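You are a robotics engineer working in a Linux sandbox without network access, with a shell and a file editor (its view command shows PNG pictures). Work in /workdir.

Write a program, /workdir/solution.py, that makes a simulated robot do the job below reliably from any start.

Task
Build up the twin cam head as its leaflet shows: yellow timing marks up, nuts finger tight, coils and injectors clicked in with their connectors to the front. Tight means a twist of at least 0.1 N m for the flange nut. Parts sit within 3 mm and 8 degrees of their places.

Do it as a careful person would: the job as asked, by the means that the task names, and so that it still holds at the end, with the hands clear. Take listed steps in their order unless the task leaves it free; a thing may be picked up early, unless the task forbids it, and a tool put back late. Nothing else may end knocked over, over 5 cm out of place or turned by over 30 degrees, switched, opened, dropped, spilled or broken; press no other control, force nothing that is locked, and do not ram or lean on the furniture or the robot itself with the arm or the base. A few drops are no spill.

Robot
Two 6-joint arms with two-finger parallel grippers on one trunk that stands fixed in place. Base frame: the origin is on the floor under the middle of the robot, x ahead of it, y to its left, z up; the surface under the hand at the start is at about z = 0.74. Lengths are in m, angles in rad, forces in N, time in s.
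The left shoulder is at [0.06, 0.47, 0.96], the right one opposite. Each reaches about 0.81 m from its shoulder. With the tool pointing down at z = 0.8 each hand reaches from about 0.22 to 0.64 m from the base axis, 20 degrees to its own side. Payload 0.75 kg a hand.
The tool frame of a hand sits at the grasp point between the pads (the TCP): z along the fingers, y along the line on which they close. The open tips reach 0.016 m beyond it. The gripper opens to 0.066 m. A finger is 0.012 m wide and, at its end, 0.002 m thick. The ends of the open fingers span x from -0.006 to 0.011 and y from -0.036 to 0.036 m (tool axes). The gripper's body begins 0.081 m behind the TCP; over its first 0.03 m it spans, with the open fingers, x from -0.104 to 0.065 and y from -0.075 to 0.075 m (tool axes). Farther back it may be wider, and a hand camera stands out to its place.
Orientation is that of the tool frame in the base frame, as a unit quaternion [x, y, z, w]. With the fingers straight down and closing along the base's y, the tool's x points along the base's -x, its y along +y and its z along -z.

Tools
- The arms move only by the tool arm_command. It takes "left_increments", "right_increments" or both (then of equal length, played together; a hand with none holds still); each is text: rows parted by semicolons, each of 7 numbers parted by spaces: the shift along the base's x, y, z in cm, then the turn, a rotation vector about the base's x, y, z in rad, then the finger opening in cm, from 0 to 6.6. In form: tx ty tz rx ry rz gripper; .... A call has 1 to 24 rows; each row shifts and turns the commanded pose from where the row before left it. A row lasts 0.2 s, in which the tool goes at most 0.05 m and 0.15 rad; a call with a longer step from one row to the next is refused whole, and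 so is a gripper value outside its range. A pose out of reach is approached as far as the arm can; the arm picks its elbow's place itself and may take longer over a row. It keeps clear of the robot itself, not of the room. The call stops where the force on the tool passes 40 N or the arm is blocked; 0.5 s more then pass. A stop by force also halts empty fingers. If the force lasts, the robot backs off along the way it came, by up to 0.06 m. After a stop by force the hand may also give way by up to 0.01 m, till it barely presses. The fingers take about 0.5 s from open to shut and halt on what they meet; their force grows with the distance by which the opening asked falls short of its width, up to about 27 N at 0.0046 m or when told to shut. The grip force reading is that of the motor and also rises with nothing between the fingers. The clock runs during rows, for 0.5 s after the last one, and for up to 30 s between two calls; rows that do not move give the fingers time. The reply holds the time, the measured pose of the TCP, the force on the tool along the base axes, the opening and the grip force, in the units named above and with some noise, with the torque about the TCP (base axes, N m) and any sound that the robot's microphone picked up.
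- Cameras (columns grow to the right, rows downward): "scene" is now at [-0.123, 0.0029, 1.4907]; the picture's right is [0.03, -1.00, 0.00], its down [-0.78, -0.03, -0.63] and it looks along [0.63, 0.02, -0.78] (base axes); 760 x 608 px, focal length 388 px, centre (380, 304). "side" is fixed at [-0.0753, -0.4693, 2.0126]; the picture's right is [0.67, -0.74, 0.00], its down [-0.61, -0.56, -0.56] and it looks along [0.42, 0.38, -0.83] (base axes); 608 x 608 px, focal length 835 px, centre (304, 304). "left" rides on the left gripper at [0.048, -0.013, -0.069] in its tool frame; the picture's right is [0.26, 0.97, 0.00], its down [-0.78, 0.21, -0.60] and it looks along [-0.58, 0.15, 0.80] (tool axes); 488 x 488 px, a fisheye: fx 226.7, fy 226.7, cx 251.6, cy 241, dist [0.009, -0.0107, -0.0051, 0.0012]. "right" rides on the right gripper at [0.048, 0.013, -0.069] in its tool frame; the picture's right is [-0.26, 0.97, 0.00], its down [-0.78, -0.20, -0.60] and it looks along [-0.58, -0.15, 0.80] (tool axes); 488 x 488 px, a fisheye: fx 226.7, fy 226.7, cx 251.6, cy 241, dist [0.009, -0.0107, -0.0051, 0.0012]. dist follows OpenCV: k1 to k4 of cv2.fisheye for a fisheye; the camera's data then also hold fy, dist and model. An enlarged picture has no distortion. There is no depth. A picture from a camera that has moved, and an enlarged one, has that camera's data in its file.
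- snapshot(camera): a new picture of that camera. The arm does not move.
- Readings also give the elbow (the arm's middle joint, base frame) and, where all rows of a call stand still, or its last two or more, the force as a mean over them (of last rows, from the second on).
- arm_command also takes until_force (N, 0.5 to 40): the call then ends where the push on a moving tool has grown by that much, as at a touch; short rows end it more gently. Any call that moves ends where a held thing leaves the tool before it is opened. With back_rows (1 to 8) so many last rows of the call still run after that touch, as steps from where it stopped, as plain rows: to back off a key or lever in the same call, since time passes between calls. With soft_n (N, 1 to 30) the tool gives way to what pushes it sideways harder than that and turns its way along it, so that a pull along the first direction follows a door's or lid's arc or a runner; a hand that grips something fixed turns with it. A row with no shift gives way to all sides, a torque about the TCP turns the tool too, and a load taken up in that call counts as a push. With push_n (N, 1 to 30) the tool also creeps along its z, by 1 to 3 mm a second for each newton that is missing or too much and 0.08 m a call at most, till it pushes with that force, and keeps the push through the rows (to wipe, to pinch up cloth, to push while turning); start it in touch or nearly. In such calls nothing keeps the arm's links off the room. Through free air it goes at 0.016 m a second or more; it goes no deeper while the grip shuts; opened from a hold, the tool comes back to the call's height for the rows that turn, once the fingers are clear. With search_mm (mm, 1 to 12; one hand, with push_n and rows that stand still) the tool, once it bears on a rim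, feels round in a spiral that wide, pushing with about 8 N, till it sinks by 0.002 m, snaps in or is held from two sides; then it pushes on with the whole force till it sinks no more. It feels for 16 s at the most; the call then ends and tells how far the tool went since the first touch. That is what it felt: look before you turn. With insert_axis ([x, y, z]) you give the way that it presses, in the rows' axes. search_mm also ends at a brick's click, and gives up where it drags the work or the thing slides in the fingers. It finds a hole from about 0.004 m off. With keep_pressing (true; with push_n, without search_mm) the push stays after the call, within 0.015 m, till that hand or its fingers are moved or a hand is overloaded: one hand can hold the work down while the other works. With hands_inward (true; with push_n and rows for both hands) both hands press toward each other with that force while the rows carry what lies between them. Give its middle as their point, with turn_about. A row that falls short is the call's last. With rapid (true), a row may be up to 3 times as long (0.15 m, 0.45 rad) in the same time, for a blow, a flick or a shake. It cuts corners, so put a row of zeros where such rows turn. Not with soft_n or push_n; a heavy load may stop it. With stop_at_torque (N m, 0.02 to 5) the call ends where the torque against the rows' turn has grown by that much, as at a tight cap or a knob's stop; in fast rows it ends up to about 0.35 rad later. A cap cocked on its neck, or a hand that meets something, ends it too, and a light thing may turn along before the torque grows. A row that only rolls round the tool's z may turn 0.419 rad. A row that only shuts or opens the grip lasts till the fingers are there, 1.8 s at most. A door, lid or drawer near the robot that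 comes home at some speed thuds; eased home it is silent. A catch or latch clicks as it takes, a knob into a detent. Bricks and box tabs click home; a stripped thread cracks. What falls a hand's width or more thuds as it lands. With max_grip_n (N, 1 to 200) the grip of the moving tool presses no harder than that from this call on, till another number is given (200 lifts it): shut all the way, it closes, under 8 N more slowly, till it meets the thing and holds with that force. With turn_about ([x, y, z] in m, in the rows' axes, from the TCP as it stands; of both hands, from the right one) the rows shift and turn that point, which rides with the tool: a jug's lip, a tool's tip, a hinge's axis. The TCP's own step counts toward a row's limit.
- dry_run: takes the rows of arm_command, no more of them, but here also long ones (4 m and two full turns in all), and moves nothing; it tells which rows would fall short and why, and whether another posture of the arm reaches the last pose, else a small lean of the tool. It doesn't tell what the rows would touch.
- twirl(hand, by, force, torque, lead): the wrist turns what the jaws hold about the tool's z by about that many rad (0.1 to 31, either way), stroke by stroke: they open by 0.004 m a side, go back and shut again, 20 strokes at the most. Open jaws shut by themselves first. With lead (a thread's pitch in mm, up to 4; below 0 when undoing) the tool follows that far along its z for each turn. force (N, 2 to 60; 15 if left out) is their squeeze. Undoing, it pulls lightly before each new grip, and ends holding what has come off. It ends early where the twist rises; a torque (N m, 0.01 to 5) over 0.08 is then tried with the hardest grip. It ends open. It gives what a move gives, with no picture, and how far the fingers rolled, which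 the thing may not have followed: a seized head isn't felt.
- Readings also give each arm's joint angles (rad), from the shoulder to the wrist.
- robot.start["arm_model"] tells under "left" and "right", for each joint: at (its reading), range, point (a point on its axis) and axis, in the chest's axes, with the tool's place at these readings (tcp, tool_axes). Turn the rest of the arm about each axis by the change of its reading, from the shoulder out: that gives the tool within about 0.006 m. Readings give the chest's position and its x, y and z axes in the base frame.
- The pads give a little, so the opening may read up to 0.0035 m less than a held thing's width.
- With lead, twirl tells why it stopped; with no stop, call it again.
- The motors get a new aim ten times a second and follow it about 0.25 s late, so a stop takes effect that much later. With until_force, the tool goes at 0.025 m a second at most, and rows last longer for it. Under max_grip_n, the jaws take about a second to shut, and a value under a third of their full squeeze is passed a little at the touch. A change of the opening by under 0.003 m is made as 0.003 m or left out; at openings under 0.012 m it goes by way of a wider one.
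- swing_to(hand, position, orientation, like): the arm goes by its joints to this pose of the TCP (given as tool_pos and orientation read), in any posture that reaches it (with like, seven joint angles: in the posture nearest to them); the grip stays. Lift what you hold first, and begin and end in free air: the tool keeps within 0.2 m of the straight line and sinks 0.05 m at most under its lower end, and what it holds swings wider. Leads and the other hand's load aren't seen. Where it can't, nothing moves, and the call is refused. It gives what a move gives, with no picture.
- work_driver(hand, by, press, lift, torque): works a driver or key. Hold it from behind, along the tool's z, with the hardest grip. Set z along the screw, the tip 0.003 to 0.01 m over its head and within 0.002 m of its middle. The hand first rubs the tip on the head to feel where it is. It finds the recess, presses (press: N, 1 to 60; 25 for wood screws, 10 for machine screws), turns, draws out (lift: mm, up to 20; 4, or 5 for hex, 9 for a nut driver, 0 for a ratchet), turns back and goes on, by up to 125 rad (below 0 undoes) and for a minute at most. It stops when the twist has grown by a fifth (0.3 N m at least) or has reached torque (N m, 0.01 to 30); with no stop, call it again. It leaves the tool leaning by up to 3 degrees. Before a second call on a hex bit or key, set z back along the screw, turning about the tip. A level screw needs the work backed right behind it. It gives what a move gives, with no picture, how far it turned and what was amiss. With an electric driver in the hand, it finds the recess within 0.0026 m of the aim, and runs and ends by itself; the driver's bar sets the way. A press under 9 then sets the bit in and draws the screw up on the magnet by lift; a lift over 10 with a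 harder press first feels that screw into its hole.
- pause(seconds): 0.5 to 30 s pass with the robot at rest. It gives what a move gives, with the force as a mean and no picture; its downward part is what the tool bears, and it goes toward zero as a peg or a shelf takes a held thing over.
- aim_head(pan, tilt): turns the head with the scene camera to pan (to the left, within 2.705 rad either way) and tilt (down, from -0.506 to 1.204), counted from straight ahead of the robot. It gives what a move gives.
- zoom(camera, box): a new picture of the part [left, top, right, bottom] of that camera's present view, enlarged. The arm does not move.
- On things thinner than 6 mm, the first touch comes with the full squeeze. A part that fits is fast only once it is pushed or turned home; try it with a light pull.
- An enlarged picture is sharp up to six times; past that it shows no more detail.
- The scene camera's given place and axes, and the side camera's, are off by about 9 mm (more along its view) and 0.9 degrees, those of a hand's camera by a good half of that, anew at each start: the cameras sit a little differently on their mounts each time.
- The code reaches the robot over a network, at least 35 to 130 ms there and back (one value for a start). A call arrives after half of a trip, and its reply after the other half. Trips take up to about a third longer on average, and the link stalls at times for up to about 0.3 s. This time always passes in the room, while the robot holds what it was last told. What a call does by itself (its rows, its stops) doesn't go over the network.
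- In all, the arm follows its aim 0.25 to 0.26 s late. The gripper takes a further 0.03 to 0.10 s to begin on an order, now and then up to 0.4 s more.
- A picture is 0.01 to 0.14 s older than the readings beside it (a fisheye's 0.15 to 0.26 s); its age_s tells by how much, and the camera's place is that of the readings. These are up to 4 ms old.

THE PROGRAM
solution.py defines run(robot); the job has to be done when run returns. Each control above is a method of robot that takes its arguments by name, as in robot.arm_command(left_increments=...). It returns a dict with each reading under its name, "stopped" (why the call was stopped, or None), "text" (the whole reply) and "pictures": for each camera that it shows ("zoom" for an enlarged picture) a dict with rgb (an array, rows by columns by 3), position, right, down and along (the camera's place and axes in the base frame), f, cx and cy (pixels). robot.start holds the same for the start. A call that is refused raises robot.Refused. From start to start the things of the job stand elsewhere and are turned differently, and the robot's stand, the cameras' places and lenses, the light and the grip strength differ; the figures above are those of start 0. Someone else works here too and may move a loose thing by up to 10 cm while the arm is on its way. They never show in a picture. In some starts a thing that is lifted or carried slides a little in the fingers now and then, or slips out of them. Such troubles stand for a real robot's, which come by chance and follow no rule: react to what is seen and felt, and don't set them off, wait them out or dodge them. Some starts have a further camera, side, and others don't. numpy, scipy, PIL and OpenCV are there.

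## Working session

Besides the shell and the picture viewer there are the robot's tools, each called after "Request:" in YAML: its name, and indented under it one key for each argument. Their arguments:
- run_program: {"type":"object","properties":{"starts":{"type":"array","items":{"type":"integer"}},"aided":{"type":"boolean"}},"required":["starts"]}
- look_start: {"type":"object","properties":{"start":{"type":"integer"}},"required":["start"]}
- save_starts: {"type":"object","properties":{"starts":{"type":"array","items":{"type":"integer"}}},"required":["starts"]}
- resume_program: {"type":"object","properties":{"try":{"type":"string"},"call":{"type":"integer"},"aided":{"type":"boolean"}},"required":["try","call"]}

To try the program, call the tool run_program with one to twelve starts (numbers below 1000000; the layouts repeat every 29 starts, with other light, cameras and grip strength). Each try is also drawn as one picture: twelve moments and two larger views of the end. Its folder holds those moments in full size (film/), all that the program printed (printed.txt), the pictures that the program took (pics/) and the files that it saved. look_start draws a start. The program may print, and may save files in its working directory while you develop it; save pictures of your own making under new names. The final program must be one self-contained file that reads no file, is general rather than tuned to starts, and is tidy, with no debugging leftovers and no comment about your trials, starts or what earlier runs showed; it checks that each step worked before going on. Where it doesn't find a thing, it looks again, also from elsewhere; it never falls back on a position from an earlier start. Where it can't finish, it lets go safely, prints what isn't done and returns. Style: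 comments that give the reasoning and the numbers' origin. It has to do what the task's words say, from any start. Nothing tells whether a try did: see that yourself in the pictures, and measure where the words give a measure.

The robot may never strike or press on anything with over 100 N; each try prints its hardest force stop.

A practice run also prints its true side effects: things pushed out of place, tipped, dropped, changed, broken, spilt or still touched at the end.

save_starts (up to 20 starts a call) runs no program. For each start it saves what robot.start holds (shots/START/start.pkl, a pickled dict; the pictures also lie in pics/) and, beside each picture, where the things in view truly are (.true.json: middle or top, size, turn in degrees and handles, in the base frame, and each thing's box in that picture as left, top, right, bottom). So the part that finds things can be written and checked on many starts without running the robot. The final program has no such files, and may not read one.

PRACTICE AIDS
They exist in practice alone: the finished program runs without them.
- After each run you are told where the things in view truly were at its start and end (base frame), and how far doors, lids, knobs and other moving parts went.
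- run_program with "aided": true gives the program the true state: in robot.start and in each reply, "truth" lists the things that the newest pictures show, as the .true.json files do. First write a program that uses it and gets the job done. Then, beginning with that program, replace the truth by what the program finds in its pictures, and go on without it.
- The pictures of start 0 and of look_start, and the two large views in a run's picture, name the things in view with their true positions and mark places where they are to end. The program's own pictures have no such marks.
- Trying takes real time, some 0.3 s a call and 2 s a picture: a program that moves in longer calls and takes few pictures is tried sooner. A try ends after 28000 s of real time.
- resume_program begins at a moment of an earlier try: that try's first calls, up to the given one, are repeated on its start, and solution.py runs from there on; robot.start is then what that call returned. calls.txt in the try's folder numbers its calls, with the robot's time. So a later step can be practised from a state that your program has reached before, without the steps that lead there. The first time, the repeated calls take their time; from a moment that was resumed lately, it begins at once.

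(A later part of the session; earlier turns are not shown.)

```bash
cd /workdir && cat src/i_cell.py
```

```text
# ---------------------------------------------------------------- handling

def backed(hand, by):
    """The hand drawn back from a grasp: upwards as far as the fingers' faces let it."""
    return shift(*by * unit(Z - hand[2, 1] * hand[:3, 1])) @ hand


class Cell:
    """The two arms, the scene camera and all that is known to stand on the bench."""

    def __init__(self, robot):
        self.robot = robot
        self.left, self.right = Arm(robot, "left"), Arm(robot, "right")
        self.setbacks = (Trouble, robot.Refused, ValueError)        # the last from a fit that has nothing to go by
        self.scene = None
        self.things = []        # everything that a hand must keep clear of
        self.marks = []         # those of them whose places are sure enough to steer by

    def others(self, *parts):
        return [b for b in self.things if b not in parts and b.parent is None]

    def parts(self):
        return [b for b in self.things if isinstance(b, Part)]

    def mark(self, part, sure):
        self.marks = [b for b in self.marks if b is not part] + [part] * sure

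    def park(self, *arms):
        """To the side, where the arm hides nothing of the kit and is out of the other's way."""
        for arm in arms:
            side = 1 if arm is self.left else -1
            goal = pose((270, 30 + side * 590, 980), aim(0))
            if np.linalg.norm(difference(goal, arm.hand.T)[:3]) > 40:
                travel(arm, goal, self.others())

    # -- choosing poses

    def merit(self, arm, hand, opening, obstacles, rise=30):
        """1 for a pose that is easy to reach and has 4 mm of room, less for a worse one.  The hand comes from above,
        so its body must not end up under anything, such as a sprocket."""
        askew = abs(wrap(arm.kinematics.bearing(hand[:3, 3]) - azimuth_of(hand)))
        if askew > 140 * DEG:
            return -9.0
        least = min(ease(arm, shift(z=z) @ hand) for z in {0, rise})
        if least > 0:
            points = apply(hand, hand_points(arm, opening))
            low = points[((points - hand[:3, 3]) @ hand[:3, 2] < -75) & (points[:, 2] < BENCH + 130)]
            room = clearance(np.vstack([points, *(low + z * Z for z in (25, 50, 75))]), obstacles, 4) / 4
            least = least * room if room > 0 else room
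        return least - 0.1 * askew * abs(least)

    def merit_at(self, arm, part, T, grasp, opening=None, rise=30):
        near = [b for b in self.others(part) if np.linalg.norm(b.T[:3, 3] - T[:3, 3]) < 330]
        return self.merit(arm, T @ grasp, opening or part.opening - 3, near + [Body("", T, part.shape)], rise)

    def best_turn(self, arm, part, T, grasp):
        """The best of the ways to have the part at T in this grasp, and its merit."""
        merits = [self.merit_at(arm, part, T @ S, grasp) for S in part.turns]
        return T @ part.turns[np.argmax(merits)], max(merits)

    def best_grasp(self, arm, part, places, grasps):
        """The grasp that serves best at all these places of the part; earlier ones are preferred."""
        best, choice = -np.inf, None
        for k, grasp in enumerate(grasps):
            worst = np.inf
            for T in places:
                if worst > best:
                    worst = min(worst, self.best_turn(arm, part, T, grasp)[1] - 0.15 * k / len(grasps))
            if worst > best:
                best, choice = worst, grasp
        if grasps: log(' grasp', part.name, arm.side, 'merit %.2f' % best, 'tool', choice[:3, 2], choice[:3, 3])
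        return choice, best

    def free_spot(self, arm, part):
        """A spot on the bench with room for the part: from the right hand about equally near both shoulders,
        from the left hand near its own, where it tilts the farthest either way."""
        middle = np.array((340, 0) if arm is self.right else (390, 340))
        spots = sorted(itertools.product(range(-60, 81, 20), range(-80, 81, 20)), key=np.linalg.norm)
        points, others = skin(Body("", part.on_bench(turn(part.stage_yaw * Z)), part.shape)), self.others(part)
        return max(middle + spots, key=lambda spot: clearance(points + (*spot, 0), others, 45, bench=False))

    def resting(self, arm, part, grasp, spot, limit=np.inf):
        """How to put down a part in this grasp: as nearly upright as the hand can, or else on its side with its top
        away from the arm, whence it is the easiest to right.  Returns the degrees still amiss, and the pose."""
        keel, options = part.keel(grasp), []
        for lean, sign, off in itertools.product(part.leans, (1, -1), range(-180, 180, 20)):
            if part.waists and lean > 45:
                yaw, amiss = arm.kinematics.bearing(np.r_[spot, 0]) + np.pi * (sign < 0), lean + 0.3 * abs(off)
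            else:
                yaw, amiss = part.stage_yaw + yaw_of(keel), lean + 0.45 * abs(wrap(off, 360 / len(part.turns)))
            if (lean or sign > 0) and amiss < limit:
                T = turn((yaw + off * DEG) * Z) @ turn(part.pitch * X) @ turn(sign * lean * DEG * Y) @ inv(keel)
                options.append((amiss, T))
        best = (limit, None)
        for amiss, T in sorted(options, key=lambda option: option[0]):
            if amiss < best[0] and (T @ grasp)[2, 2] < -0.5:
                T = part.on_bench(T, spot)
                merit = self.merit_at(arm, part, T, grasp, part.narrow * (lean_of(T) > 0.3))
                if merit > 0.08:
                    best = min(best, (amiss + 50 * max(0, 0.6 - merit), T), key=lambda option: option[0])
        return best

    def approach(self, arm, part, grasp, opening):
        """The least merit on the way into this grasp, at that opening."""
        least = 1.0
        for back in (0, 12, 28, 50):
            if least > 0:
                least = min(least, self.merit_at(arm, part, part.T, inv(part.T) @ backed(part.T @ grasp, back), opening - 1.5, 0))
        return least

    def righting_move(self, part):
        """The arm, the grasp and the opening that get a part the farthest towards where the left hand can take it.
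        In a tight place that counts less than a safe grasp, and after a miss it tries one that is unlike that."""
        grasps = [g for g in part.righting_grasps() if (part.T @ g)[2, 2] < -0.55 and abs((part.T @ g)[2, 1]) < 0.72]
        best, options = (np.inf, None, None), []
        for arm, grasp in itertools.product((self.left, self.right), grasps):
            merit = self.approach(arm, part, grasp, part.narrow)
            if merit > 0.05:
                risk = 150 * max(0, 0.55 - merit) + 30 * (part.T @ grasp)[2, 1] ** 2
                risk += sum(40 / (1 + np.sum((difference(part.T @ grasp, T) / np.repeat((20, 0.3), 3)) ** 2)) for T in part.tried)
                options.append((risk - 2 * np.clip(apply(inv(grasp), part.middle) @ -Z, 0, 3), arm, grasp))
        spots = {arm: self.free_spot(arm, part) for arm in (self.left, self.right)}
        for risk, arm, grasp in sorted(options, key=lambda option: option[0]):
            if risk < best[0]:
                amiss, T = self.resting(arm, part, grasp, spots[arm], best[0] - risk)
                if T is not None and np.linalg.norm(difference(T, part.T) / np.repeat((30, 0.3), 3)) > 1:
                    best = (risk + amiss, arm, grasp)
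        _, arm, grasp = best
        if arm is None:
            raise Trouble(f"no hand can get at the {part.name}")
        log(' righting', part.name, arm.side, '%.0f' % best[0], len(grasps), len(options), 'merit %.2f' % self.approach(arm, part, grasp, part.narrow), 'tool', (part.T @ grasp)[:3, 2], 'closing', (part.T @ grasp)[:3, 1], 'at', grasp[:3, 3], 'lean %.0f' % (lean_of(part.T) / DEG))
        return arm, grasp, max((part.opening, part.narrow), key=lambda opening: self.approach(arm, part, grasp, opening))

    # -- looking

    def look(self, arm, part, doubts):
        """Find the hand and the part anew in the hand's pictures.  Returns how well the part shows."""
        marks = [b for b in self.marks if b is not part]
        wide = arm.snapshot()
        sighted = sight(arm, marks, wide)
        span = 2 * wide.f * (part.reach + 22) / np.linalg.norm(part.centre - arm.camera.world[:3, 3])
        views = [wide] + ([arm.zoom(wide, wide.project(part.centre), span)] if span < 300 else [])
        obstacles, believed, hand = arm.fingers + self.others(), part.T, arm.hand.T
        doubts = as_covariance(doubts)
        if not sighted and part is not arm.held:        # then the part takes up the hand's error too
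            doubts = doubts + level_doubts(part.T, 2, 0)
        tie, doubts = likeliest(views[-1], part, doubts, obstacles)
        free = {part: doubts} | ({arm.hand: arm.calibration.doubt(arm.q) * 4} if sighted else {})
        fit = Fit(views, marks * bool(sighted) + [part], free, obstacles, (2, 1.5, 1, 1), {part: tie})
        show(fit, part.name)
        quality = fit.quality([part], views[-1])
        log('  look', part.name, 'marks', sighted and round(fit.quality(marks), 2), 'part %.2f %.2f' % (quality, fit.quality([part])), six(to_six(inv(believed) @ part.T)), 'hand', six(difference(arm.hand.T, hand)))
        if quality < 0.35:
            part.T = believed
        if sighted:
            arm.seen(fit.covariance[arm.hand])
        return quality

    def discover(self, tiles, part, others):
        """Look all over the bench for a part that stands on it, and tell whether there is one."""
        plans = [Plan(view, middle, 330, np.clip(part.reach / 18, 1.2, 3)) for view, middle in tiles]
        return locate(plans, [part], part.stances, others, self.allowed) > part.plain - 0.1

    def spot(self, part):
        """Check with the scene camera that the part is about where it was, and make its place exact."""
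        view, believed, others = self.scene.view(part.centre, part.reach + 60), part.T, self.others(part)
        doubts = level_doubts(part.T, 3, max(part.lying[5], 0.02) * (part.lying[5] > 0.001), 0.3)
        doubts += as_covariance((0, 0, 0, *part.lying[3:5], 0))
        cast_about([view], [part], part, doubts, others, blurs=(6, 3, 2), tries=1500)
        fit = Fit([view], [part], {part: doubts}, others, (4, 2.5, 1.5, 1, 1), {part: believed})
        show(fit, 'spot_' + part.name)
        log('  spot', part.name, '%.2f' % fit.quality(), six(difference(part.T, believed)))
        if fit.quality() < part.plain:
            part.T = believed
        return fit.quality() >= part.plain

    def find(self, wanted):
        """Make sure of a part's place, and of those of the other waiting parts wherever the picture has changed."""
        self.park(self.left, self.right)
        overview, waiting = self.scene.overview(), [part for part in self.parts() if not part.placed]
        changes = {before: Change(before, overview) for before in {part.before for part in waiting}}
        for part in waiting:
            share = np.mean(changes[part.before].at(skin(part)) > 12)
            if share > 0.1: log('   changed', part.name, part.centre, '%.2f' % share)
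            if share > 0.4 or (part is wanted and part not in self.marks):
                part.fallen = part.fallen or part.misses > 0 or not self.spot(part)
            if not part.fallen and np.linalg.norm(part.centre - part.origin) < 4:
                part.before = overview
        dump_case(self, wanted, overview)     # DEV
        for part in sorted(waiting, key=lambda part: -part.reach):
            if part.fallen:
                self.search(part, changes[part.before])
        if wanted.fallen:
            raise Trouble(f"the {wanted.name} is nowhere to be seen")

    def sites(self, part, change, others):
        """Points near which the part may be, and how near: on the lines of sight along which something has changed,
        wherever these pass just over a surface; where something like it stands; and below where it was last seen."""
        def surfaces(line):
            line = line[(gaps(line, others) < 16) & (gaps(line, others) > 0)]
            while len(line):
                yield line[0]
                line = line[line[:, 2] > line[0, 2] + part.rise + 12]

        last, eye, heights = part.centre, self.scene.camera.T[:3, 3], BENCH + np.arange(14, 160, 4)
        found = [(130, last, 20)]
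        for pixel, half in change.patches():
            line = draw_to(change.view.on_level(pixel, BENCH), eye, heights)
            emptied = np.linalg.norm(draw_to(line[0], eye, part.origin[2]) - part.origin) < half
            for k, point in enumerate(surfaces(line[~hidden(line, eye, others)])):
                if self.allowed(point) and half < 250:
                    unlikely = np.linalg.norm((point - last)[:2]) + 100 * (emptied + k + (half < 0.5 * part.reach))
                    found.append((unlikely, point, abs(half - 0.7 * part.reach) + 15))
        yield from [site[1:] for site in sorted(found, key=lambda site: site[0])[:6]]
        self.park(self.left, self.right)
        if part.stances and self.discover(self.scene.tiles(), part, others):
            yield part.centre, 15
        below = np.array([(*last[:2], z) for z in heights])
        yield from [(point, 120) for point in surfaces(below) if point[2] > BENCH + 40][:1] + [(below[0], 140)]

    def views_of(self, middle, reach, others):
        """The scene camera's view of all within that reach of a point, and two from a hand, from other sides."""
        def worth(hand):
            eye = apply(hand, arm.camera.T[:3, 3])
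            apart = min(np.linalg.norm(unit(eye - middle) - unit(view.camera.T[:3, 3] - middle)) for view in views)
            return min(apart, 0.8) - np.mean(hidden(ring, eye, others))

        def keep(view):
            view.camera = Body("camera", view.camera.world)
            views.append(view)

        self.park(self.left, self.right)
        views, arm, far = [], self.left if middle[1] > 0 else self.right, np.clip(2.2 * reach, 200, 320)
        keep(self.scene.view(middle, reach + 30))
        ring = np.vstack([polygon(middle, radius, 8) for radius in (0.2 * reach, 0.5 * reach)])
        # The point is to show a little beyond the fingertips, where the open fingers hide the least.
        back = shift(*far * np.array((0.2, 0, -1)) - arm.camera.T[:3, 3])
        hands = [pose(middle, aim(arm.kinematics.bearing(middle) + turned * DEG, tilt * DEG)) @ back
                 for turned in range(-100, 101, 20) for tilt in (-25, -10, 5, 15, 25, 35, 45)]
        hands = [T for T in hands
                 if self.merit(arm, T, 66, others, 0) > 0.25 and clearance(apply(T, hand_points(arm, 66)), others) > 15]
        for _ in range(2 * bool(hands)):
            arm.opening = 66
            travel(arm, max(hands, key=worth), others)
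            wide = arm.snapshot()
            if fit := sight(arm, self.marks, wide):
                arm.seen(fit.covariance[arm.hand])
            span = 2 * wide.f * (reach + 10) / far      # beyond 235 px a zoom shows less than the fisheye
            keep(arm.zoom(wide, wide.project(middle), span) if span < 235 else wide)
        return views

    def search(self, part, change):
        """Look for a part that has fallen or is not where it was."""
        self.mark(part, False)
        others = self.others(*[b for b in self.parts() if b.fallen])
        best = last = Trial(0, 0, part.T)
        for middle, loose in self.sites(part, change, others):
            views, part.T = self.views_of(middle, loose + part.reach, others), last.T
            dump_site(self, part, views, middle, loose)     # DEV
            if len(views) > 1:
                trial = recognise(views, part, middle, loose, others)
                part.T = trial.T; show(Fit(views, [part], {}, others, (1,)), 'find_' + part.name)     # DEV
                log('   site', middle, '%.0f' % loose, '-> %.2f' % trial.quality, part.centre, 'lean %.0f' % (lean_of(part.T) / DEG))
                best = max(best, trial, key=lambda trial: trial.quality)
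            if best.quality > part.plain + 0.05:
                break
        part.fallen = best.quality < part.plain - 0.1
        part.T = last.T if part.fallen else best.T
        part.settle(others)
        log('  not found' if part.fallen else '  FOUND', part.name, '%.2f' % best.quality, part.askew, part.centre, 'z', part.T[:3, 2], truth_of(self, part))

    # -- picking and placing

    def pick(self, arm, part, grasp, opening):
        """Take the part in this grasp and lift it clear, unless a close look shows that it lies otherwise."""
        self.mark(part, False)
        arm.opening, planned = opening, part.T @ grasp
        part.tried += (planned,)
        travel(arm, backed(planned, 28), self.others())
        if self.look(arm, part, part.doubts()) < 0.4 and not part.misses:       # after a miss, three views have just shown it
            raise Trouble(f"the {part.name} is not where it was")
        goal = part.T @ grasp
        if np.linalg.norm(difference(goal, planned) / np.repeat((8, 8 * DEG), 3)) > 1:
            part.tried = part.tried[:-1]
            return
        arm.go(backed(goal, 14), pace=8)
        arm.sink(np.zeros(3), goal[:3, 3], 1.3, back=unit(backed(goal, 1)[:3, 3] - goal[:3, 3]), tries=7)
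        log('  at', six(difference(arm.hand.T, goal)))
        if np.linalg.norm(difference(arm.hand.T, goal)[:3]) > max(3.5, part.widths[0] / 5 * (not part.ready)):
            self.let_go(arm, opening)
            raise Trouble(f"the fingers do not get to the {part.name}")
        arm.grip(0)
        log('  grip %.1f' % arm.width, six(difference(arm.hand.T, goal)), arm.reply[arm.side + '_grip_force'])
        if not min(part.widths) - 3.5 < arm.width < max(part.widths) + 1.5:     # the pads give up to 3.5 mm
            self.let_go(arm, opening)
            raise Trouble(f"the fingers missed the {part.name}")
        part.home, part.misses, part.tried = part.T, 0, ()
        part.attach(arm.hand)
        part.T[1, 3] -= apply(part.T, grasp[:3, 3])[1]      # the fingers centre what they hold
        arm.held = part
        if part.weight:
            arm.bear(part.weight)
        arm.go(shift(z=25) @ arm.hand.T, pace=8, free=False)
        log('  lifted', six(difference(arm.hand.T, goal)), arm.force, 't', arm.reply['t'], 'call', self.robot.n)

    def let_go(self, arm, opening, lengthwise=False):
        """Open the fingers and draw them back: upwards, or along their length where something overhangs them."""
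        part, arm.held = arm.held, None
        if part:
            if part.weight:
                arm.bear(0)
            part.attach(None)
        arm.grip(opening)
        arm.go(within_reach(arm, arm.hand.T @ shift(z=-55) if lengthwise else backed(arm.hand.T, 28)), pace=10)

    def set_down(self, arm, T):
        """Lower the held part to that pose on the bench, till it bears."""
        part = arm.held
        travel(arm, shift(z=14) @ T @ inv(part.T), self.others())
        self.look(arm, part, part.gripped)
        arm.go(shift(z=10) @ T @ inv(part.T), pace=8)
        stalls = 0
        for _ in range(9):
            height = part.world[2, 3] - T[2, 3]
            arm.slide(part.T[:3, 3], (0, 0, -np.clip(height - 3, 3, 6)), upright=1, free=False)
            log('   lower', six(difference(part.world, T)), arm.force[2])
            stalls = stalls + 1 if part.world[2, 3] - T[2, 3] > height - 0.8 else 0
            if stalls > (height > 4):       # higher up, one stall may be the joints' friction
                break
        if part.world[2, 3] - T[2, 3] > 9:      # the lowest thing, a nut, is 13 mm high
            self.things.append(Body("something", pose((*part.centre[:2], BENCH)), lump_shape()))
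            raise Trouble(f"something is in the way of the {part.name}")

    def put_down(self, arm):
        """Put what the hand holds on the bench, as nearly upright as it can."""
        part = arm.held
        if part.weight > 3:     # the shoulder can lift that much only nearer to itself
            arm.go(shift(x=min(0, 480 - part.centre[0]), z=10) @ arm.hand.T, pace=10)
        amiss, T = self.resting(arm, part, inv(part.T), self.free_spot(arm, part))
        if arm is self.left and part.fetch and amiss > 10:      # a flat grasp does better where the right hand leaves things
            farther = self.resting(arm, part, inv(part.T), self.free_spot(self.right, part), min(amiss - 10, 40))[1]
            T = T if farther is None else farther
        if T is None:
            raise Trouble(f"there is no way to put the {part.name} down")
        log(' put down', part.name, '%.0f' % amiss, T[:3, 3], 'lean %.0f' % (lean_of(T) / DEG), 'tool', (T @ inv(part.T))[:3, 2])
        self.set_down(arm, T)
        T = pose((*part.world[:2, 3], T[2, 3]), T[:3, :3])
        self.let_go(arm, part.narrow if lean_of(T) > 0.3 else part.opening, lengthwise=bool(part.length))
        part.T, part.askew, part.fallen = T, False, lean_of(T) > 8 * DEG or bool(part.length)      # a tall one may topple

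    def take(self, part, places, grasps):
        """Get the part into the left hand, in a grasp that will also do at those places.  Where it can't, the
        right hand fetches the part, or a hand puts it down in a better way."""
        enough = min(self.best_grasp(self.left, part, places, grasps)[1], 0.45) - 0.25     # some seats are tight in any grasp
        for moves in range(8):
            if part is self.left.held:
                return
            spot = part.on_bench(turn(part.stage_yaw * Z) @ turn(part.pitch * X), self.free_spot(self.right, part))
            fetch, fetch_merit = self.best_grasp(self.right, part, [part.T, spot], part.fetch)
            grasp, merit = self.best_grasp(self.left, part, [part.T, *places], grasps)
            least = 0.1 if moves or not part.fetch else 0.6 if fetch_merit > 0 else 0.3     # rather than stretch for it, have it moved
            if merit > enough and self.best_grasp(self.left, part, [part.T], grasps)[1] > least:
                part.T = self.best_turn(self.left, part, part.T, grasp)[0]
                self.park(self.right)
                part.ready = True
                self.pick(self.left, part, grasp, part.opening)
                continue
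            if fetch_merit > 0:
                arm, grasp, opening = self.right, fetch, part.opening
                part.T = self.best_turn(arm, part, part.T, grasp)[0]
            else:
                arm, grasp, opening = self.righting_move(part)
            self.park(self.right if arm is self.left else self.left)
            part.ready = False
            self.pick(arm, part, grasp, opening)
            if arm.held:
                self.put_down(arm)
                self.find(part)
        raise Trouble(f"no hand can get at the {part.name}")

    def enter(self, arm, points, rims, depth, within):
        """Lower these points of the held part through these rims, that deep.  A part that stops
        short is lifted out again: pushing on would only skid it or wedge it."""
        local = apply(arm.held.T, points)
        arm.sink(local, rims, within, above=1.8)
        misses = np.reshape(rims - apply(arm.hand.T, local), (-1, 3))
        log('   poised', -misses.ravel())
        if misses[:, 2].max() < -6 or np.linalg.norm(misses[:, :2].mean(0)) > 2:
            return False
        stuck = 0
        for _ in range(9):
            before = misses[:, 2].mean()
            if before > depth:
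                return True
            if stuck > 2 or (stuck and (before < 0.5 or depth < 2)):
                break
            if stuck:       # caught in the mouth, on an edge; from a shallow one this wiggle would throw it off
                arm.press(local.reshape(-1, 3).mean(0), 2 + stuck, 1.5 * stuck)
            else:
                misses[:, :2] *= 0.6
                misses[:, 2] = -min(max(4, 3.5 - before), max(depth + 2 - before, 3))
                arm.slide(local, misses, free=False, pace=6 if depth > 2 else 2)        # a shallow way ends in a knock
            misses = np.reshape(rims - apply(arm.hand.T, local), (-1, 3))
            log('   press' if stuck else '   down', -misses.ravel(), arm.force[2])
            stuck = stuck + 1 if misses[:, 2].mean() < before + 0.7 else 0
        return misses[:, 2].mean() > depth

    def check_grip(self, arm, doubts):
        """Find the held part anew.  If it has slid too far (2.5 degrees count as 1 mm), it needs a fresh grasp."""
        part, before = arm.held, arm.held.T
        self.look(arm, part, doubts)
        if np.linalg.norm(to_six(inv(before) @ part.T)[:5] / (1, 1, 1, 2.5 * DEG, 2.5 * DEG)) > part.leeway:
            part.ready = False
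            raise Trouble(f"the {part.name} has slid in the fingers")

    def line_up(self, arm, mouth, doubts):
        """Get the held part's turn right, a little above that pose.  The shifts that follow leave the turn as it is."""
        part = arm.held
        self.check_grip(arm, doubts)
        for height in (10, 8, 6):
            arm.go(shift(z=height) @ mouth @ inv(part.T), pace=8)
            log('  go miss', six(difference(part.world, shift(z=height) @ mouth)))
            if np.linalg.norm(difference(part.world, mouth)[3:]) < 0.6 * DEG:
                break

    def aims(self, arm, mouth):
        """By how much to aim off, try by try.  A touch at the rim skids outwards, which leads in only from the near
        side.  That is also the direction in which the camera is the least sure, so further tries spread along it."""
        return np.outer((-0.25, 0.2, -0.7, 0.6), unit((mouth[:3, 3] - arm.kinematics.shoulder) * (1, 1, 0)))

    def put_in(self, arm, mouth, points, depth, doubts, within=0.7):
        """Bring the held part to the pose where these points of it meet their rims, and on by that depth."""
        part = arm.held
        travel(arm, shift(z=14) @ mouth @ inv(part.T), self.others())
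        for aside in self.aims(arm, mouth):
            self.line_up(arm, mouth, doubts)
            done = self.enter(arm, points, apply(mouth, points) + aside, depth, within)
            log('  ENTER', done, six(difference(part.world, mouth)), 'call', self.robot.n)
            if done:
                return
            arm.go(shift(z=14) @ mouth @ inv(part.T), pace=5, free=False)
        raise Trouble(f"the {part.name} does not go in")

    def push_down(self, arm, part, forces):
        """Press on the part's top with the shut fingertips."""
        bearing = arm.kinematics.bearing(part.top) / DEG
        goal = max((hold(part.top, tilt, bearing + turned) for turned in (0, -20, 20) for tilt in (32, 40, 24)),
                   key=lambda T: min(self.merit(arm, shift(z=4) @ T, 0, self.others()), 0.8))
        arm.opening = 0
        travel(arm, shift(z=10) @ goal, self.others())
        arm.sink(np.zeros(3), goal[:3, 3], 1.0, above=2)
        for _ in range(3):
            before = arm.hand.T[2, 3]
            arm.slide(np.zeros(3), (0, 0, -2.5), free=False)
            if before - arm.hand.T[2, 3] < 1:
                break
        arm.snap_in(4 * X, forces)
        arm.go(within_reach(arm, backed(arm.hand.T, 30)), pace=8, free=False)
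        arm.grip(36)

    def inspect(self, arm, part, T, doubts):
        """How far off that pose the part shows: from where the hand is, and then from other sides."""
        for turned in (None, 0, 30, -30, 10):
            part.T = T
            if turned is not None:
                azimuth = arm.kinematics.bearing(part.centre) + turned * DEG
                sights = [pose(part.top, aim(azimuth, tilt * DEG)) @ shift(z=-back)
                          for back in (30, 50) for tilt in (35, 45, 25, 55)]
                arm.opening = 36
                travel(arm, max(sights, key=lambda T: min(self.merit(arm, T, 44, self.others(), 0), 0.6)), self.others())
            if np.linalg.norm(arm.hand.T[:3, 3] - part.top) < 80 and self.look(arm, part, doubts) > 0.4:
                yield difference(part.T, T)

    def check_seated(self, arm, part, seat, doubts, proud=2.2):
        """Look that the part lies in its seat; from then on it serves as a mark.  One that has caught
        on the way down is given a push, and failing that it has to be picked up again."""
        pushed = False
        for miss in self.inspect(arm, part, seat, doubts):
            log('  SEATED?', part.name, six(miss))
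            if np.linalg.norm(miss[:2]) < 2 and -3 < miss[2] < proud and np.linalg.norm(miss[3:]) < 6 * DEG:
                part.T = seat
                return self.mark(part, True)
            if not pushed and np.linalg.norm(miss[:2]) < 2.5:
                self.push_down(arm, part, (4, 7))
                pushed = True
        part.placed = False
        raise Trouble(f"the {part.name} is not in its seat")
```

```bash
cd /workdir && cat src/j_job.py src/z_run.py
```

```text
# ---------------------------------------------------------------- the job

class Job(Cell):
    """The leaflet's steps.  The head is within the left arm's reach only, so the right one fetches."""

    def allowed(self, point):
        """Whether a part may be taken from there.  The kit lies round the head; farther off stands other
        work, with nuts of its own."""
        return NEAREST < point[0] < FARTHEST and (not self.things or abs(point[1] - self.head.T[1, 3]) < 650)

    def survey(self):
        """Find the kit with the scene camera; if something is missing, look again from another angle
        and with another guess at the camera's height."""
        self.park(self.left, self.right)
        for setting in ((0, 0.85, 0), (0.15, 0.75, 25), (-0.15, 0.95, -25), (0, 0.9, 0)):
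            self.scene = Scene(self.robot, *setting)
            try:
                return self.find_kit(self.scene.tiles())
            except self.setbacks as trouble:
                log(trouble)
                missing = trouble
        raise missing

    def find_kit(self, tiles):
        views, self.things = [view for view, _ in tiles], []
        self.head, tray, stand, cradle = fixtures = [
            Body(name, np.eye(4), shape()) for name, shape in
            (("head", head_shape), ("tray", tray_shape), ("stand", stand_shape), ("cradle", cradle_shape))]
        self.tappets = [Tappet(shift(x, y, 2.8), tray) for x in (28, -28) for y in (-78, -26, 26, 78)]
        self.injectors = [Injector(shift(0, y, 66.4), stand) for y in (82, 36)]
        self.coils = [Coil(shift(0, y, 109.2), stand) for y in (-18, -78)]
        self.camshafts = [Camshaft(shift(x, 0, 33.4), cradle) for x in (-32, 32)]
        stock = self.tappets + self.injectors + self.coils + self.camshafts
        for k, fixture in enumerate(fixtures):
            bodies = [fixture] + [part for part in stock if part.parent is fixture]
            plans = [Plan(view, middle, 360, 2) for view, middle in tiles]
            if not any(locate(plans, bodies, rests, self.things, self.allowed, 3, up=3 if k else 10) > 0.62
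                       for rests in np.array_split(standing(3), 15)):
                raise Trouble(f"the {fixture.name} is nowhere to be seen")
            self.things += bodies
            q = self.scene.level(views, fixtures[:k + 1], self.things)
            log('level', fixture.name, '%.2f' % q, six(to_six(fixture.T)))
        for part in stock:
            part.attach(None)
        Fit(views, stock, {part: part.lying for part in stock}, self.things, (3, 2, 1.5, 1))
        self.marks = list(self.things)
        self.bridges, self.nuts = [Bridge(), Bridge()], [Nut() for _ in STUDS]
        for part in self.bridges + self.nuts:
            if not self.discover(tiles, part, self.things):
                raise Trouble(f"a {part.name} is nowhere to be seen")
            log('found', part.name, six(to_six(shift(595, 125, 740) @ inv(self.head.T) @ part.T)))
            self.things.append(part)
        for shaft in self.camshafts:
            red, _, blue = views[1].colours(views[1].project(shaft.T[:3, 3] + 8 * Z))
            shaft.side = 1 if red > blue else -1       # blue goes to the inlet's side, red to the exhaust's
            log('band', red, blue)
        for parts in (self.camshafts, self.bridges, self.nuts):     # the near ones lie in the way of the far ones
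            parts.sort(key=lambda part: part.centre[0])
        overview = self.scene.overview()
        for part in self.parts():
            part.origin, part.before = part.centre, overview

    def calibrate(self):
        """Teach each arm where its hand truly is, from its camera's views of the kit."""
        head = self.head.T[:3, 3]
        sights = {self.left: ((-145, 205, 190, -20, 15), (-65, 95, 190, -30, 35), (5, 25, 190, -45, 45)),
                  self.right: ((-75, -225, 190, 45, 35), (-55, -375, 160, 15, 25), (-215, -165, 130, 35, 38))}
        for arm, poses in sights.items():
            mounted, good = find_camera_mount(arm), 0
            for *offset, azimuth, tilt in poses * 2:
                arm.opening = 36
                arm.go(pose(head + offset, aim(azimuth * DEG, tilt * DEG)))
                mounted = mounted or find_camera_mount(arm)     # now against another background
                before = arm.hand.T
                fit = sight(arm, self.marks, arm.snapshot()) if mounted else None
                log('sight', fit and round(fit.quality(), 2), six(difference(arm.hand.T, before)))
                if fit:
                    arm.seen(fit.covariance[arm.hand])
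                    good += 1
                if good == 3:
                    break
            else:
                raise Trouble(f"the {arm.side} camera does not show the kit")
            self.park(arm)

    # -- the steps

    def fit_tappet(self, tappet, seat):
        """It is let go when 10 mm deep, and slides down the rest of its 13 mm."""
        arm = self.left
        if not tappet.placed:
            self.take(tappet, [shift(z=2) @ seat], tappet.fit)
            seat = shift(z=-2) @ self.best_turn(arm, tappet, shift(z=2) @ seat, inv(tappet.T))[0]
            self.put_in(arm, shift(z=13) @ seat, np.zeros(3), 9.5, tappet.gripped)
            tappet.placed = True
            self.let_go(arm, 35)
            arm.go(within_reach(arm, shift(z=20) @ arm.hand.T), pace=10)
        self.check_seated(arm, tappet, seat, (0.3, 0.3, 3, 0.02, 0.02, 0.001))

    def fit_camshaft(self, shaft, seat):
        arm = self.left
        if not shaft.placed:
            self.take(shaft, [seat], shaft.fit)
            self.lay_in(shaft, seat)
            shaft.placed = True
            self.let_go(arm, 33)
        self.check_seated(arm, shaft, seat, (1, 1, 2, 0.01, 0.05, 0.01))
        self.park(arm)
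        if not shaft.agrees(self.scene.view(apply(seat, 122 * Y), 80)):     # its tail fits either way up
            shaft.T, shaft.placed = seat @ turn(np.pi * Y), False
            raise Trouble("the camshaft's timing mark is not up")

    def lay_in(self, shaft, seat):
        """Its flat tail meets its slot 14.5 mm above the saddles, with 2 mm of play, and 7 mm above them
        its thrust collars have as much between the bearing walls.  It is lined up before each."""
        arm, ends = self.left, np.array([(0, -115, 0), (0, 95, 0)])

        def lower(heights, highest, within):
            for height in heights:
                arm.go(shift(z=height) @ seat @ inv(shaft.T), pace=4, free=height > 16)
                log('   lower', height, six(difference(shaft.world, seat)), arm.force)
                misses = apply(shaft.world, ends) - apply(seat, ends)
                if misses[:, 2].max() < highest and np.abs(misses[:, :2]).max() < within:
                    break
            return misses[:, 2].max() < highest

        travel(arm, shift(z=42) @ seat @ inv(shaft.T), self.others())
        for _ in range(5):
            self.look(arm, shaft, shaft.gripped)
            lower((32, 25, 22, 19, 20, 19), 23, 1.2)
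            if lower((10, 9, 8), 12.5, 1.0) and lower((1, -1), 3, 2):
                return
            arm.go(shift(z=30) @ seat @ inv(shaft.T), pace=4, free=False)
        raise Trouble("the camshaft does not go in")

    def fit_bridge(self, bridge, seat):
        arm, rise = self.left, STUD_TIP - SADDLE
        if not bridge.placed:
            self.take(bridge, [seat], bridge.fit)
            seat = self.best_turn(arm, bridge, seat, inv(bridge.T))[0]
            self.put_in(arm, shift(z=rise) @ seat, np.array([(-70, 0, 0), (70, 0, 0)]), rise - 2, bridge.gripped)
            bridge.placed = True
            self.let_go(arm, 28)
        self.check_seated(arm, bridge, seat, (1, 1, 2, 0.01, 0.02, 0.01))

    def plan_strokes(self, nut, seat):
        """The fingers' tilt, and the longest swing round the stud that the arm then manages with ease.
        Closing fingers turn a nut on by the 15 degrees that bring its flats in line, so a swing of 45
        degrees takes it from flat to flat.  At the end of the arm's reach 38 have to do, still well past
        the corner at 30, with the hand so flat that its camera barely clears the bridge."""
        arm, plans = self.left, []
        near = [b for b in self.others(nut) if np.linalg.norm(b.T[:3, 3] - seat[:3, 3]) < 200]
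        for swing, tilt in [*itertools.product((45, 105), range(20, 57, 2)), (38, 57), (38, 58), (38, 59)]:
            hands = [shift(z=z) @ seat @ turn(a * swing * DEG * Z) @ nut_grasp(tilt) for a, z in ((-0.5, 0), (0, 8), (0.5, 8))]
            least = min(ease(arm, T) for T in hands)
            if least > -0.2:
                room = min(clearance(apply(T, hand_points(arm, 28)), near, 3) for T in hands)
                merit = min(least, 0.7) + swing / 400 * (least > 0.45) if swing >= 45 else min(least, 0.2) - 0.18
                plans.append((merit - (room < 1.5) - tilt / 2000, tilt, swing * DEG))
        if not plans:
            raise Trouble("a stud is out of reach")
        log(' strokes', max(plans)[:2], max(plans)[2] / DEG)
        return max(plans)[1:]

    def fit_nut(self, nut, started):
        arm, foot = self.left, started[:3, 3] - NUT_TRAVEL * Z
        seat = pose(foot, rot(arm.kinematics.bearing(foot) * Z))
        tilt, swing = self.plan_strokes(nut, seat)
        if nut.placed:
            nut.placed = next(self.inspect(arm, nut, nut.T, (0.3, 0.3, 2.5, 0.003, 0.003, 0.25)), None) is not None
            if not nut.placed:
                raise Trouble("the nut is not on its stud")
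            nut.T = pose(foot + np.clip(nut.T[2, 3] - foot[2], 0, NUT_TRAVEL) * Z, nut.T[:3, :3])
            start = shift(z=nut.T[2, 3] - foot[2]) @ seat @ turn(swing / 2 * Z) @ nut_grasp(tilt)
            arm.opening = 28
            travel(arm, within_reach(arm, backed(start, 20)), self.others())
            arm.go(backed(start, 8), pace=6)
            arm.sink(np.zeros(3), start[:3, 3], 1.3, back=unit(backed(start, 1)[:3, 3] - start[:3, 3]), tries=5)
        else:
            self.take(nut, [], [nut_grasp(min(tilt, 54))])
            self.start_nut(nut, seat)
        try:
            self.run_down(nut, seat, nut_grasp(tilt), swing)
        finally:
            self.let_go(arm, 28)

    def start_nut(self, nut, seat):
        """Its chamfer takes the stud's tip 2 mm deep, before the threads meet.  That is too little to feel for
        sure, so a picture decides; from so near it also tells best how to aim anew."""
        arm, started, mouth = self.left, shift(z=NUT_TRAVEL) @ seat, shift(z=NUT_TRAVEL + 2) @ seat
        travel(arm, shift(z=14) @ mouth @ inv(nut.T), self.others())
        self.line_up(arm, mouth, nut.gripped)
        for aside in self.aims(arm, mouth):
            done = self.enter(arm, np.zeros(3), mouth[:3, 3] + aside, 1.0, 0.6)
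            log('  ENTER', done, six(difference(nut.world, mouth)), 'call', self.robot.n)
            if done:
                arm.slide(nut.T[:3, 3], (0, 0, -2), free=False)
            self.check_grip(arm, nut.gripped)
            miss = difference(nut.world, started)
            log('  ON?', six(miss))
            if -0.9 < miss[2] < 0.8 + 0.5 * done and np.linalg.norm(miss[:2]) < 1.5 + done:
                nut.attach(None)
                arm.held, nut.placed, nut.T = None, True, started
                return
            for _ in range(3):
                if (short := 7 - difference(nut.world, mouth)[2]) > 2.5:
                    arm.slide(nut.T[:3, 3], short * Z, upright=1, free=False)
        raise Trouble("the nut does not go on its stud")

    def run_down(self, nut, seat, grasp, swing):
        """Turn the nut, stroke by stroke, till it is down and stays put while the fingers are dragged
        round its corners.  That takes about 0.2 N m, and forces them apart by up to 2 mm."""
        arm, foot, middle = self.left, seat[:3, 3], yaw_of(seat)
        height, unseen, seen, stuck, last, bias = nut.T[2, 3] - foot[2], 0.0, None, 0, False, np.zeros(3)
        for count in range(90):
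            # The last strokes end at two angles in turn: a nut that follows them can't look unmoved.
            last = last or height < 0.5
            angle = wrap(azimuth_of(arm.hand.T) - middle) + swing / 2 - 14 * DEG * (last and count % 2)
            while angle > 5 * DEG and ease(arm, about(foot, -angle) @ arm.hand.T) < -0.2:
                angle -= 3 * DEG
            arm.orbit(arm.hand.T, foot, -angle, PITCH * angle / (2 * np.pi), free=False, opening=0, push=np.r_[-Z, 0, 0, 0])
            if not NUT_FLATS - 3.5 < arm.width < NUT_FLATS + 3:     # it measures 15 mm across its corners
                raise Trouble("the fingers missed the nut")
            forced, drop, yaw = arm.width > NUT_FLATS, PITCH * (angle + 15 * DEG) / (2 * np.pi), azimuth_of(arm.hand.T)
            height, unseen = max(height - drop, 0), unseen + drop
            nut.T = pose(foot + height * Z, rot(yaw * Z))
            log('  stroke %.0f w %.1f h %.1f' % (angle / DEG, arm.width, height), 't', arm.reply['t'], end=' ')
            if height < 1.0:
                swing = min(swing, 45 * DEG)
            goal = shift(z=height) @ seat @ turn(swing / 2 * Z) @ grasp
            back = wrap(middle - azimuth_of(arm.hand.T)) + swing / 2
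            arm.orbit(about(foot, -back) @ shift(*bias) @ goal, foot, back, opening=28)
            bias = np.clip(bias - 0.4 * (arm.hand.T - goal)[:3, 3], -2, 2)
            log('back', (arm.hand.T - goal)[:3, 3])
            if unseen > PITCH or forced or last:
                unseen = 0.0
                if self.look(arm, nut, (0.3, 0.3, 0.7, 0.003, 0.003, 0.25)) < 0.35:
                    raise Trouble("the nut is not on its stud")
                aside = (nut.T[:3, 3] - foot) * (1, 1, 0)
                if np.linalg.norm(aside) > 1.5:     # where the bridge hides all else, the nut tells where the hand is
                    arm.hand.T = shift(*-aside) @ arm.hand.T
                    arm.seen(None)
                height = max(height + np.clip(nut.T[2, 3] - foot[2] - 0.3 - height, -0.7, 0.7), 0)     # it looks 0.3 mm too high
                last = (last or forced) and height < 1.2
                unmoved = last and seen is not None and abs(wrap(yaw_of(nut.T) - seen, 60 * DEG)) < 5 * DEG
                stuck, seen = (stuck + 1) * unmoved, yaw_of(nut.T)
                log('   height %.2f seen %.2f yaw %.0f' % (height, nut.T[2, 3] - foot[2], seen / DEG), stuck, nut_truth(self, arm, foot))
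                goal = shift(z=height) @ seat @ turn(swing / 2 * Z) @ grasp
                if stuck == 2:
                    log('  TIGHT')
                    return
            for _ in range(3):
                if np.linalg.norm((goal - arm.hand.T)[:3, 3]) > 1.8:
                    arm.slide(np.zeros(3), (goal - arm.hand.T)[:3, 3], upright=1)
            if np.linalg.norm((goal - arm.hand.T)[:3, 3]) > 5:
                raise Trouble("the fingers do not get to the nut")
        raise Trouble("the nut does not get tight")

    def click_in(self, part, seat):
        """Push an injector or a coil down its bore till it is heard to snap in: first while holding it, and
        since it slides through the pads at about 20 N, then on its top."""
        arm, mouth, doubts = self.left, shift(z=part.depth) @ seat, (0.5, 0.5, 3, 0.01, 0.01, 0.05)
        if not part.placed:
            self.take(part, [mouth, seat], part.fit)
            # Its dark tip shows well against the bench, but not against the bore.
            travel(arm, shift(-105, 155, 67 + part.length) @ self.head.T @ inv(part.T), self.others())
            self.look(arm, part, part.gripped)
            self.put_in(arm, mouth, -part.length * Z, min(part.depth - 4, 19), (0.3, 0.1, 0.3, 0.002, 0.002, 0.005), within=0.5)
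            part.placed, arm.heard = True, ""
            for short in (14, 3, -1):
                if part.world[2, 3] > seat[2, 3] + short + 1:
                    arm.go(shift(z=short) @ seat @ inv(part.T), pace=6, free=False)
                    log('   deeper', six(difference(part.world, seat)), arm.force)
            arm.snap_in(apply(part.T, -40 * Z), (8, 13, 17, 20))
            self.let_go(arm, part.opening - 2)
        self.check_seated(arm, part, seat, doubts, proud=6)
        if "snap" not in arm.heard:
            self.push_down(arm, part, (5, 10, 15, 19, 22, 25, 27, 29, 29))
            self.check_seated(arm, part, seat, doubts)
        if "snap" not in arm.heard:
            raise Trouble(f"the {part.name} did not click")
        arm.heard = ""

    # -- the whole

    def steps(self):
        """What is to be done with which part, and where on the head, in the leaflet's order."""
        steps = [(self.fit_tappet, part, (*bore, DECK - 13)) for part, bore in zip(self.tappets, BORES)]
        steps += [(self.fit_camshaft, part, (45 * part.side, 0, SADDLE)) for part in self.camshafts]
        steps += [(self.fit_bridge, part, (0, y, SADDLE)) for part, y in zip(self.bridges, (-95, 95))]
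        steps += [(self.fit_nut, part, (*stud, SADDLE + BRIDGE_HEIGHT + NUT_TRAVEL)) for part, stud in zip(self.nuts, STUDS)]
        for parts, places, rim in ((self.injectors, PORTS, BOSS_TOP), (self.coils, WELLS, WELL_TOP)):
            steps += [(self.click_in, part, (*place, rim + part.length - part.depth)) for part, place in zip(parts, places)]
        return [(step, part, self.head.T @ shift(*place)) for step, part, place in steps]

    def do(self, step, part, seat):
        """Try a step again and again, each time from what is then to be seen."""
        for attempt in range(14):
            log('=====', step.__name__, apply(inv(self.head.T), seat[:3, 3]).round(), 'attempt', attempt, 't', max(self.left.reply['t'], self.right.reply['t']), 'call', self.robot.n)
            try:
                self.free_hands(keep=part if attempt % 2 and part.ready else None)
                if not part.placed and part is not self.left.held:
                    self.find(part)
                return step(part, seat)
            except self.setbacks as trouble:
                log('TROUBLE', trouble, truth_of(self, part))
                report(f"Setback: {trouble}.")
                if part.fallen and np.linalg.norm((part.centre - apply(seat, part.middle))[:2]) < 12:
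                    part.T, part.placed, part.fallen = seat, True, False        # it may have dropped into its seat
                elif not (part.fallen or part.placed or part.parent):
                    part.misses += 1
        raise Trouble(f"the {part.name} could not be fitted")

    def free_hands(self, keep=None):
        """Let go of what is in its seat and put down the rest; the left hand may keep one part."""
        for arm in (self.left, self.right):
            if arm.held and arm.held.placed:
                self.let_go(arm, arm.held.opening - 2)
            elif arm.held and not (arm.held is keep and arm is self.left):
                arm.go(within_reach(arm, shift(z=20) @ arm.hand.T), pace=6, free=False)
                self.put_down(arm)

    def leave(self):
        """End with the hands empty and clear.  What can't be put down properly is lowered onto whatever is below."""
        for action in (self.free_hands, self.lower_and_release, lambda: self.park(self.left, self.right)):
            try:
                action()
            except self.setbacks as trouble:
                print(f"Setback: {trouble}.")

    def lower_and_release(self):
        for arm in (self.left, self.right):
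            if arm.held:
                for _ in range(40):
                    before = arm.hand.T[2, 3]
                    if not arm.slide(np.zeros(3), (0, 0, -6), upright=1, free=False) or before - arm.hand.T[2, 3] < 1:
                        break
                self.let_go(arm, arm.held.opening)


def run(robot):
    job, todo = Job(robot), None
    try:
        job.survey()
        job.calibrate()
        todo = job.steps()
        while todo:
            job.do(*todo[0])
            todo.pop(0)
    except job.setbacks as trouble:
        print(f"Stopped: {trouble}.")
    job.leave()
    if todo == []:
        print("The head is built.")
    else:
        print("Not done:", ", ".join(part.name for _, part, _ in todo) if todo else "all of the job")
```

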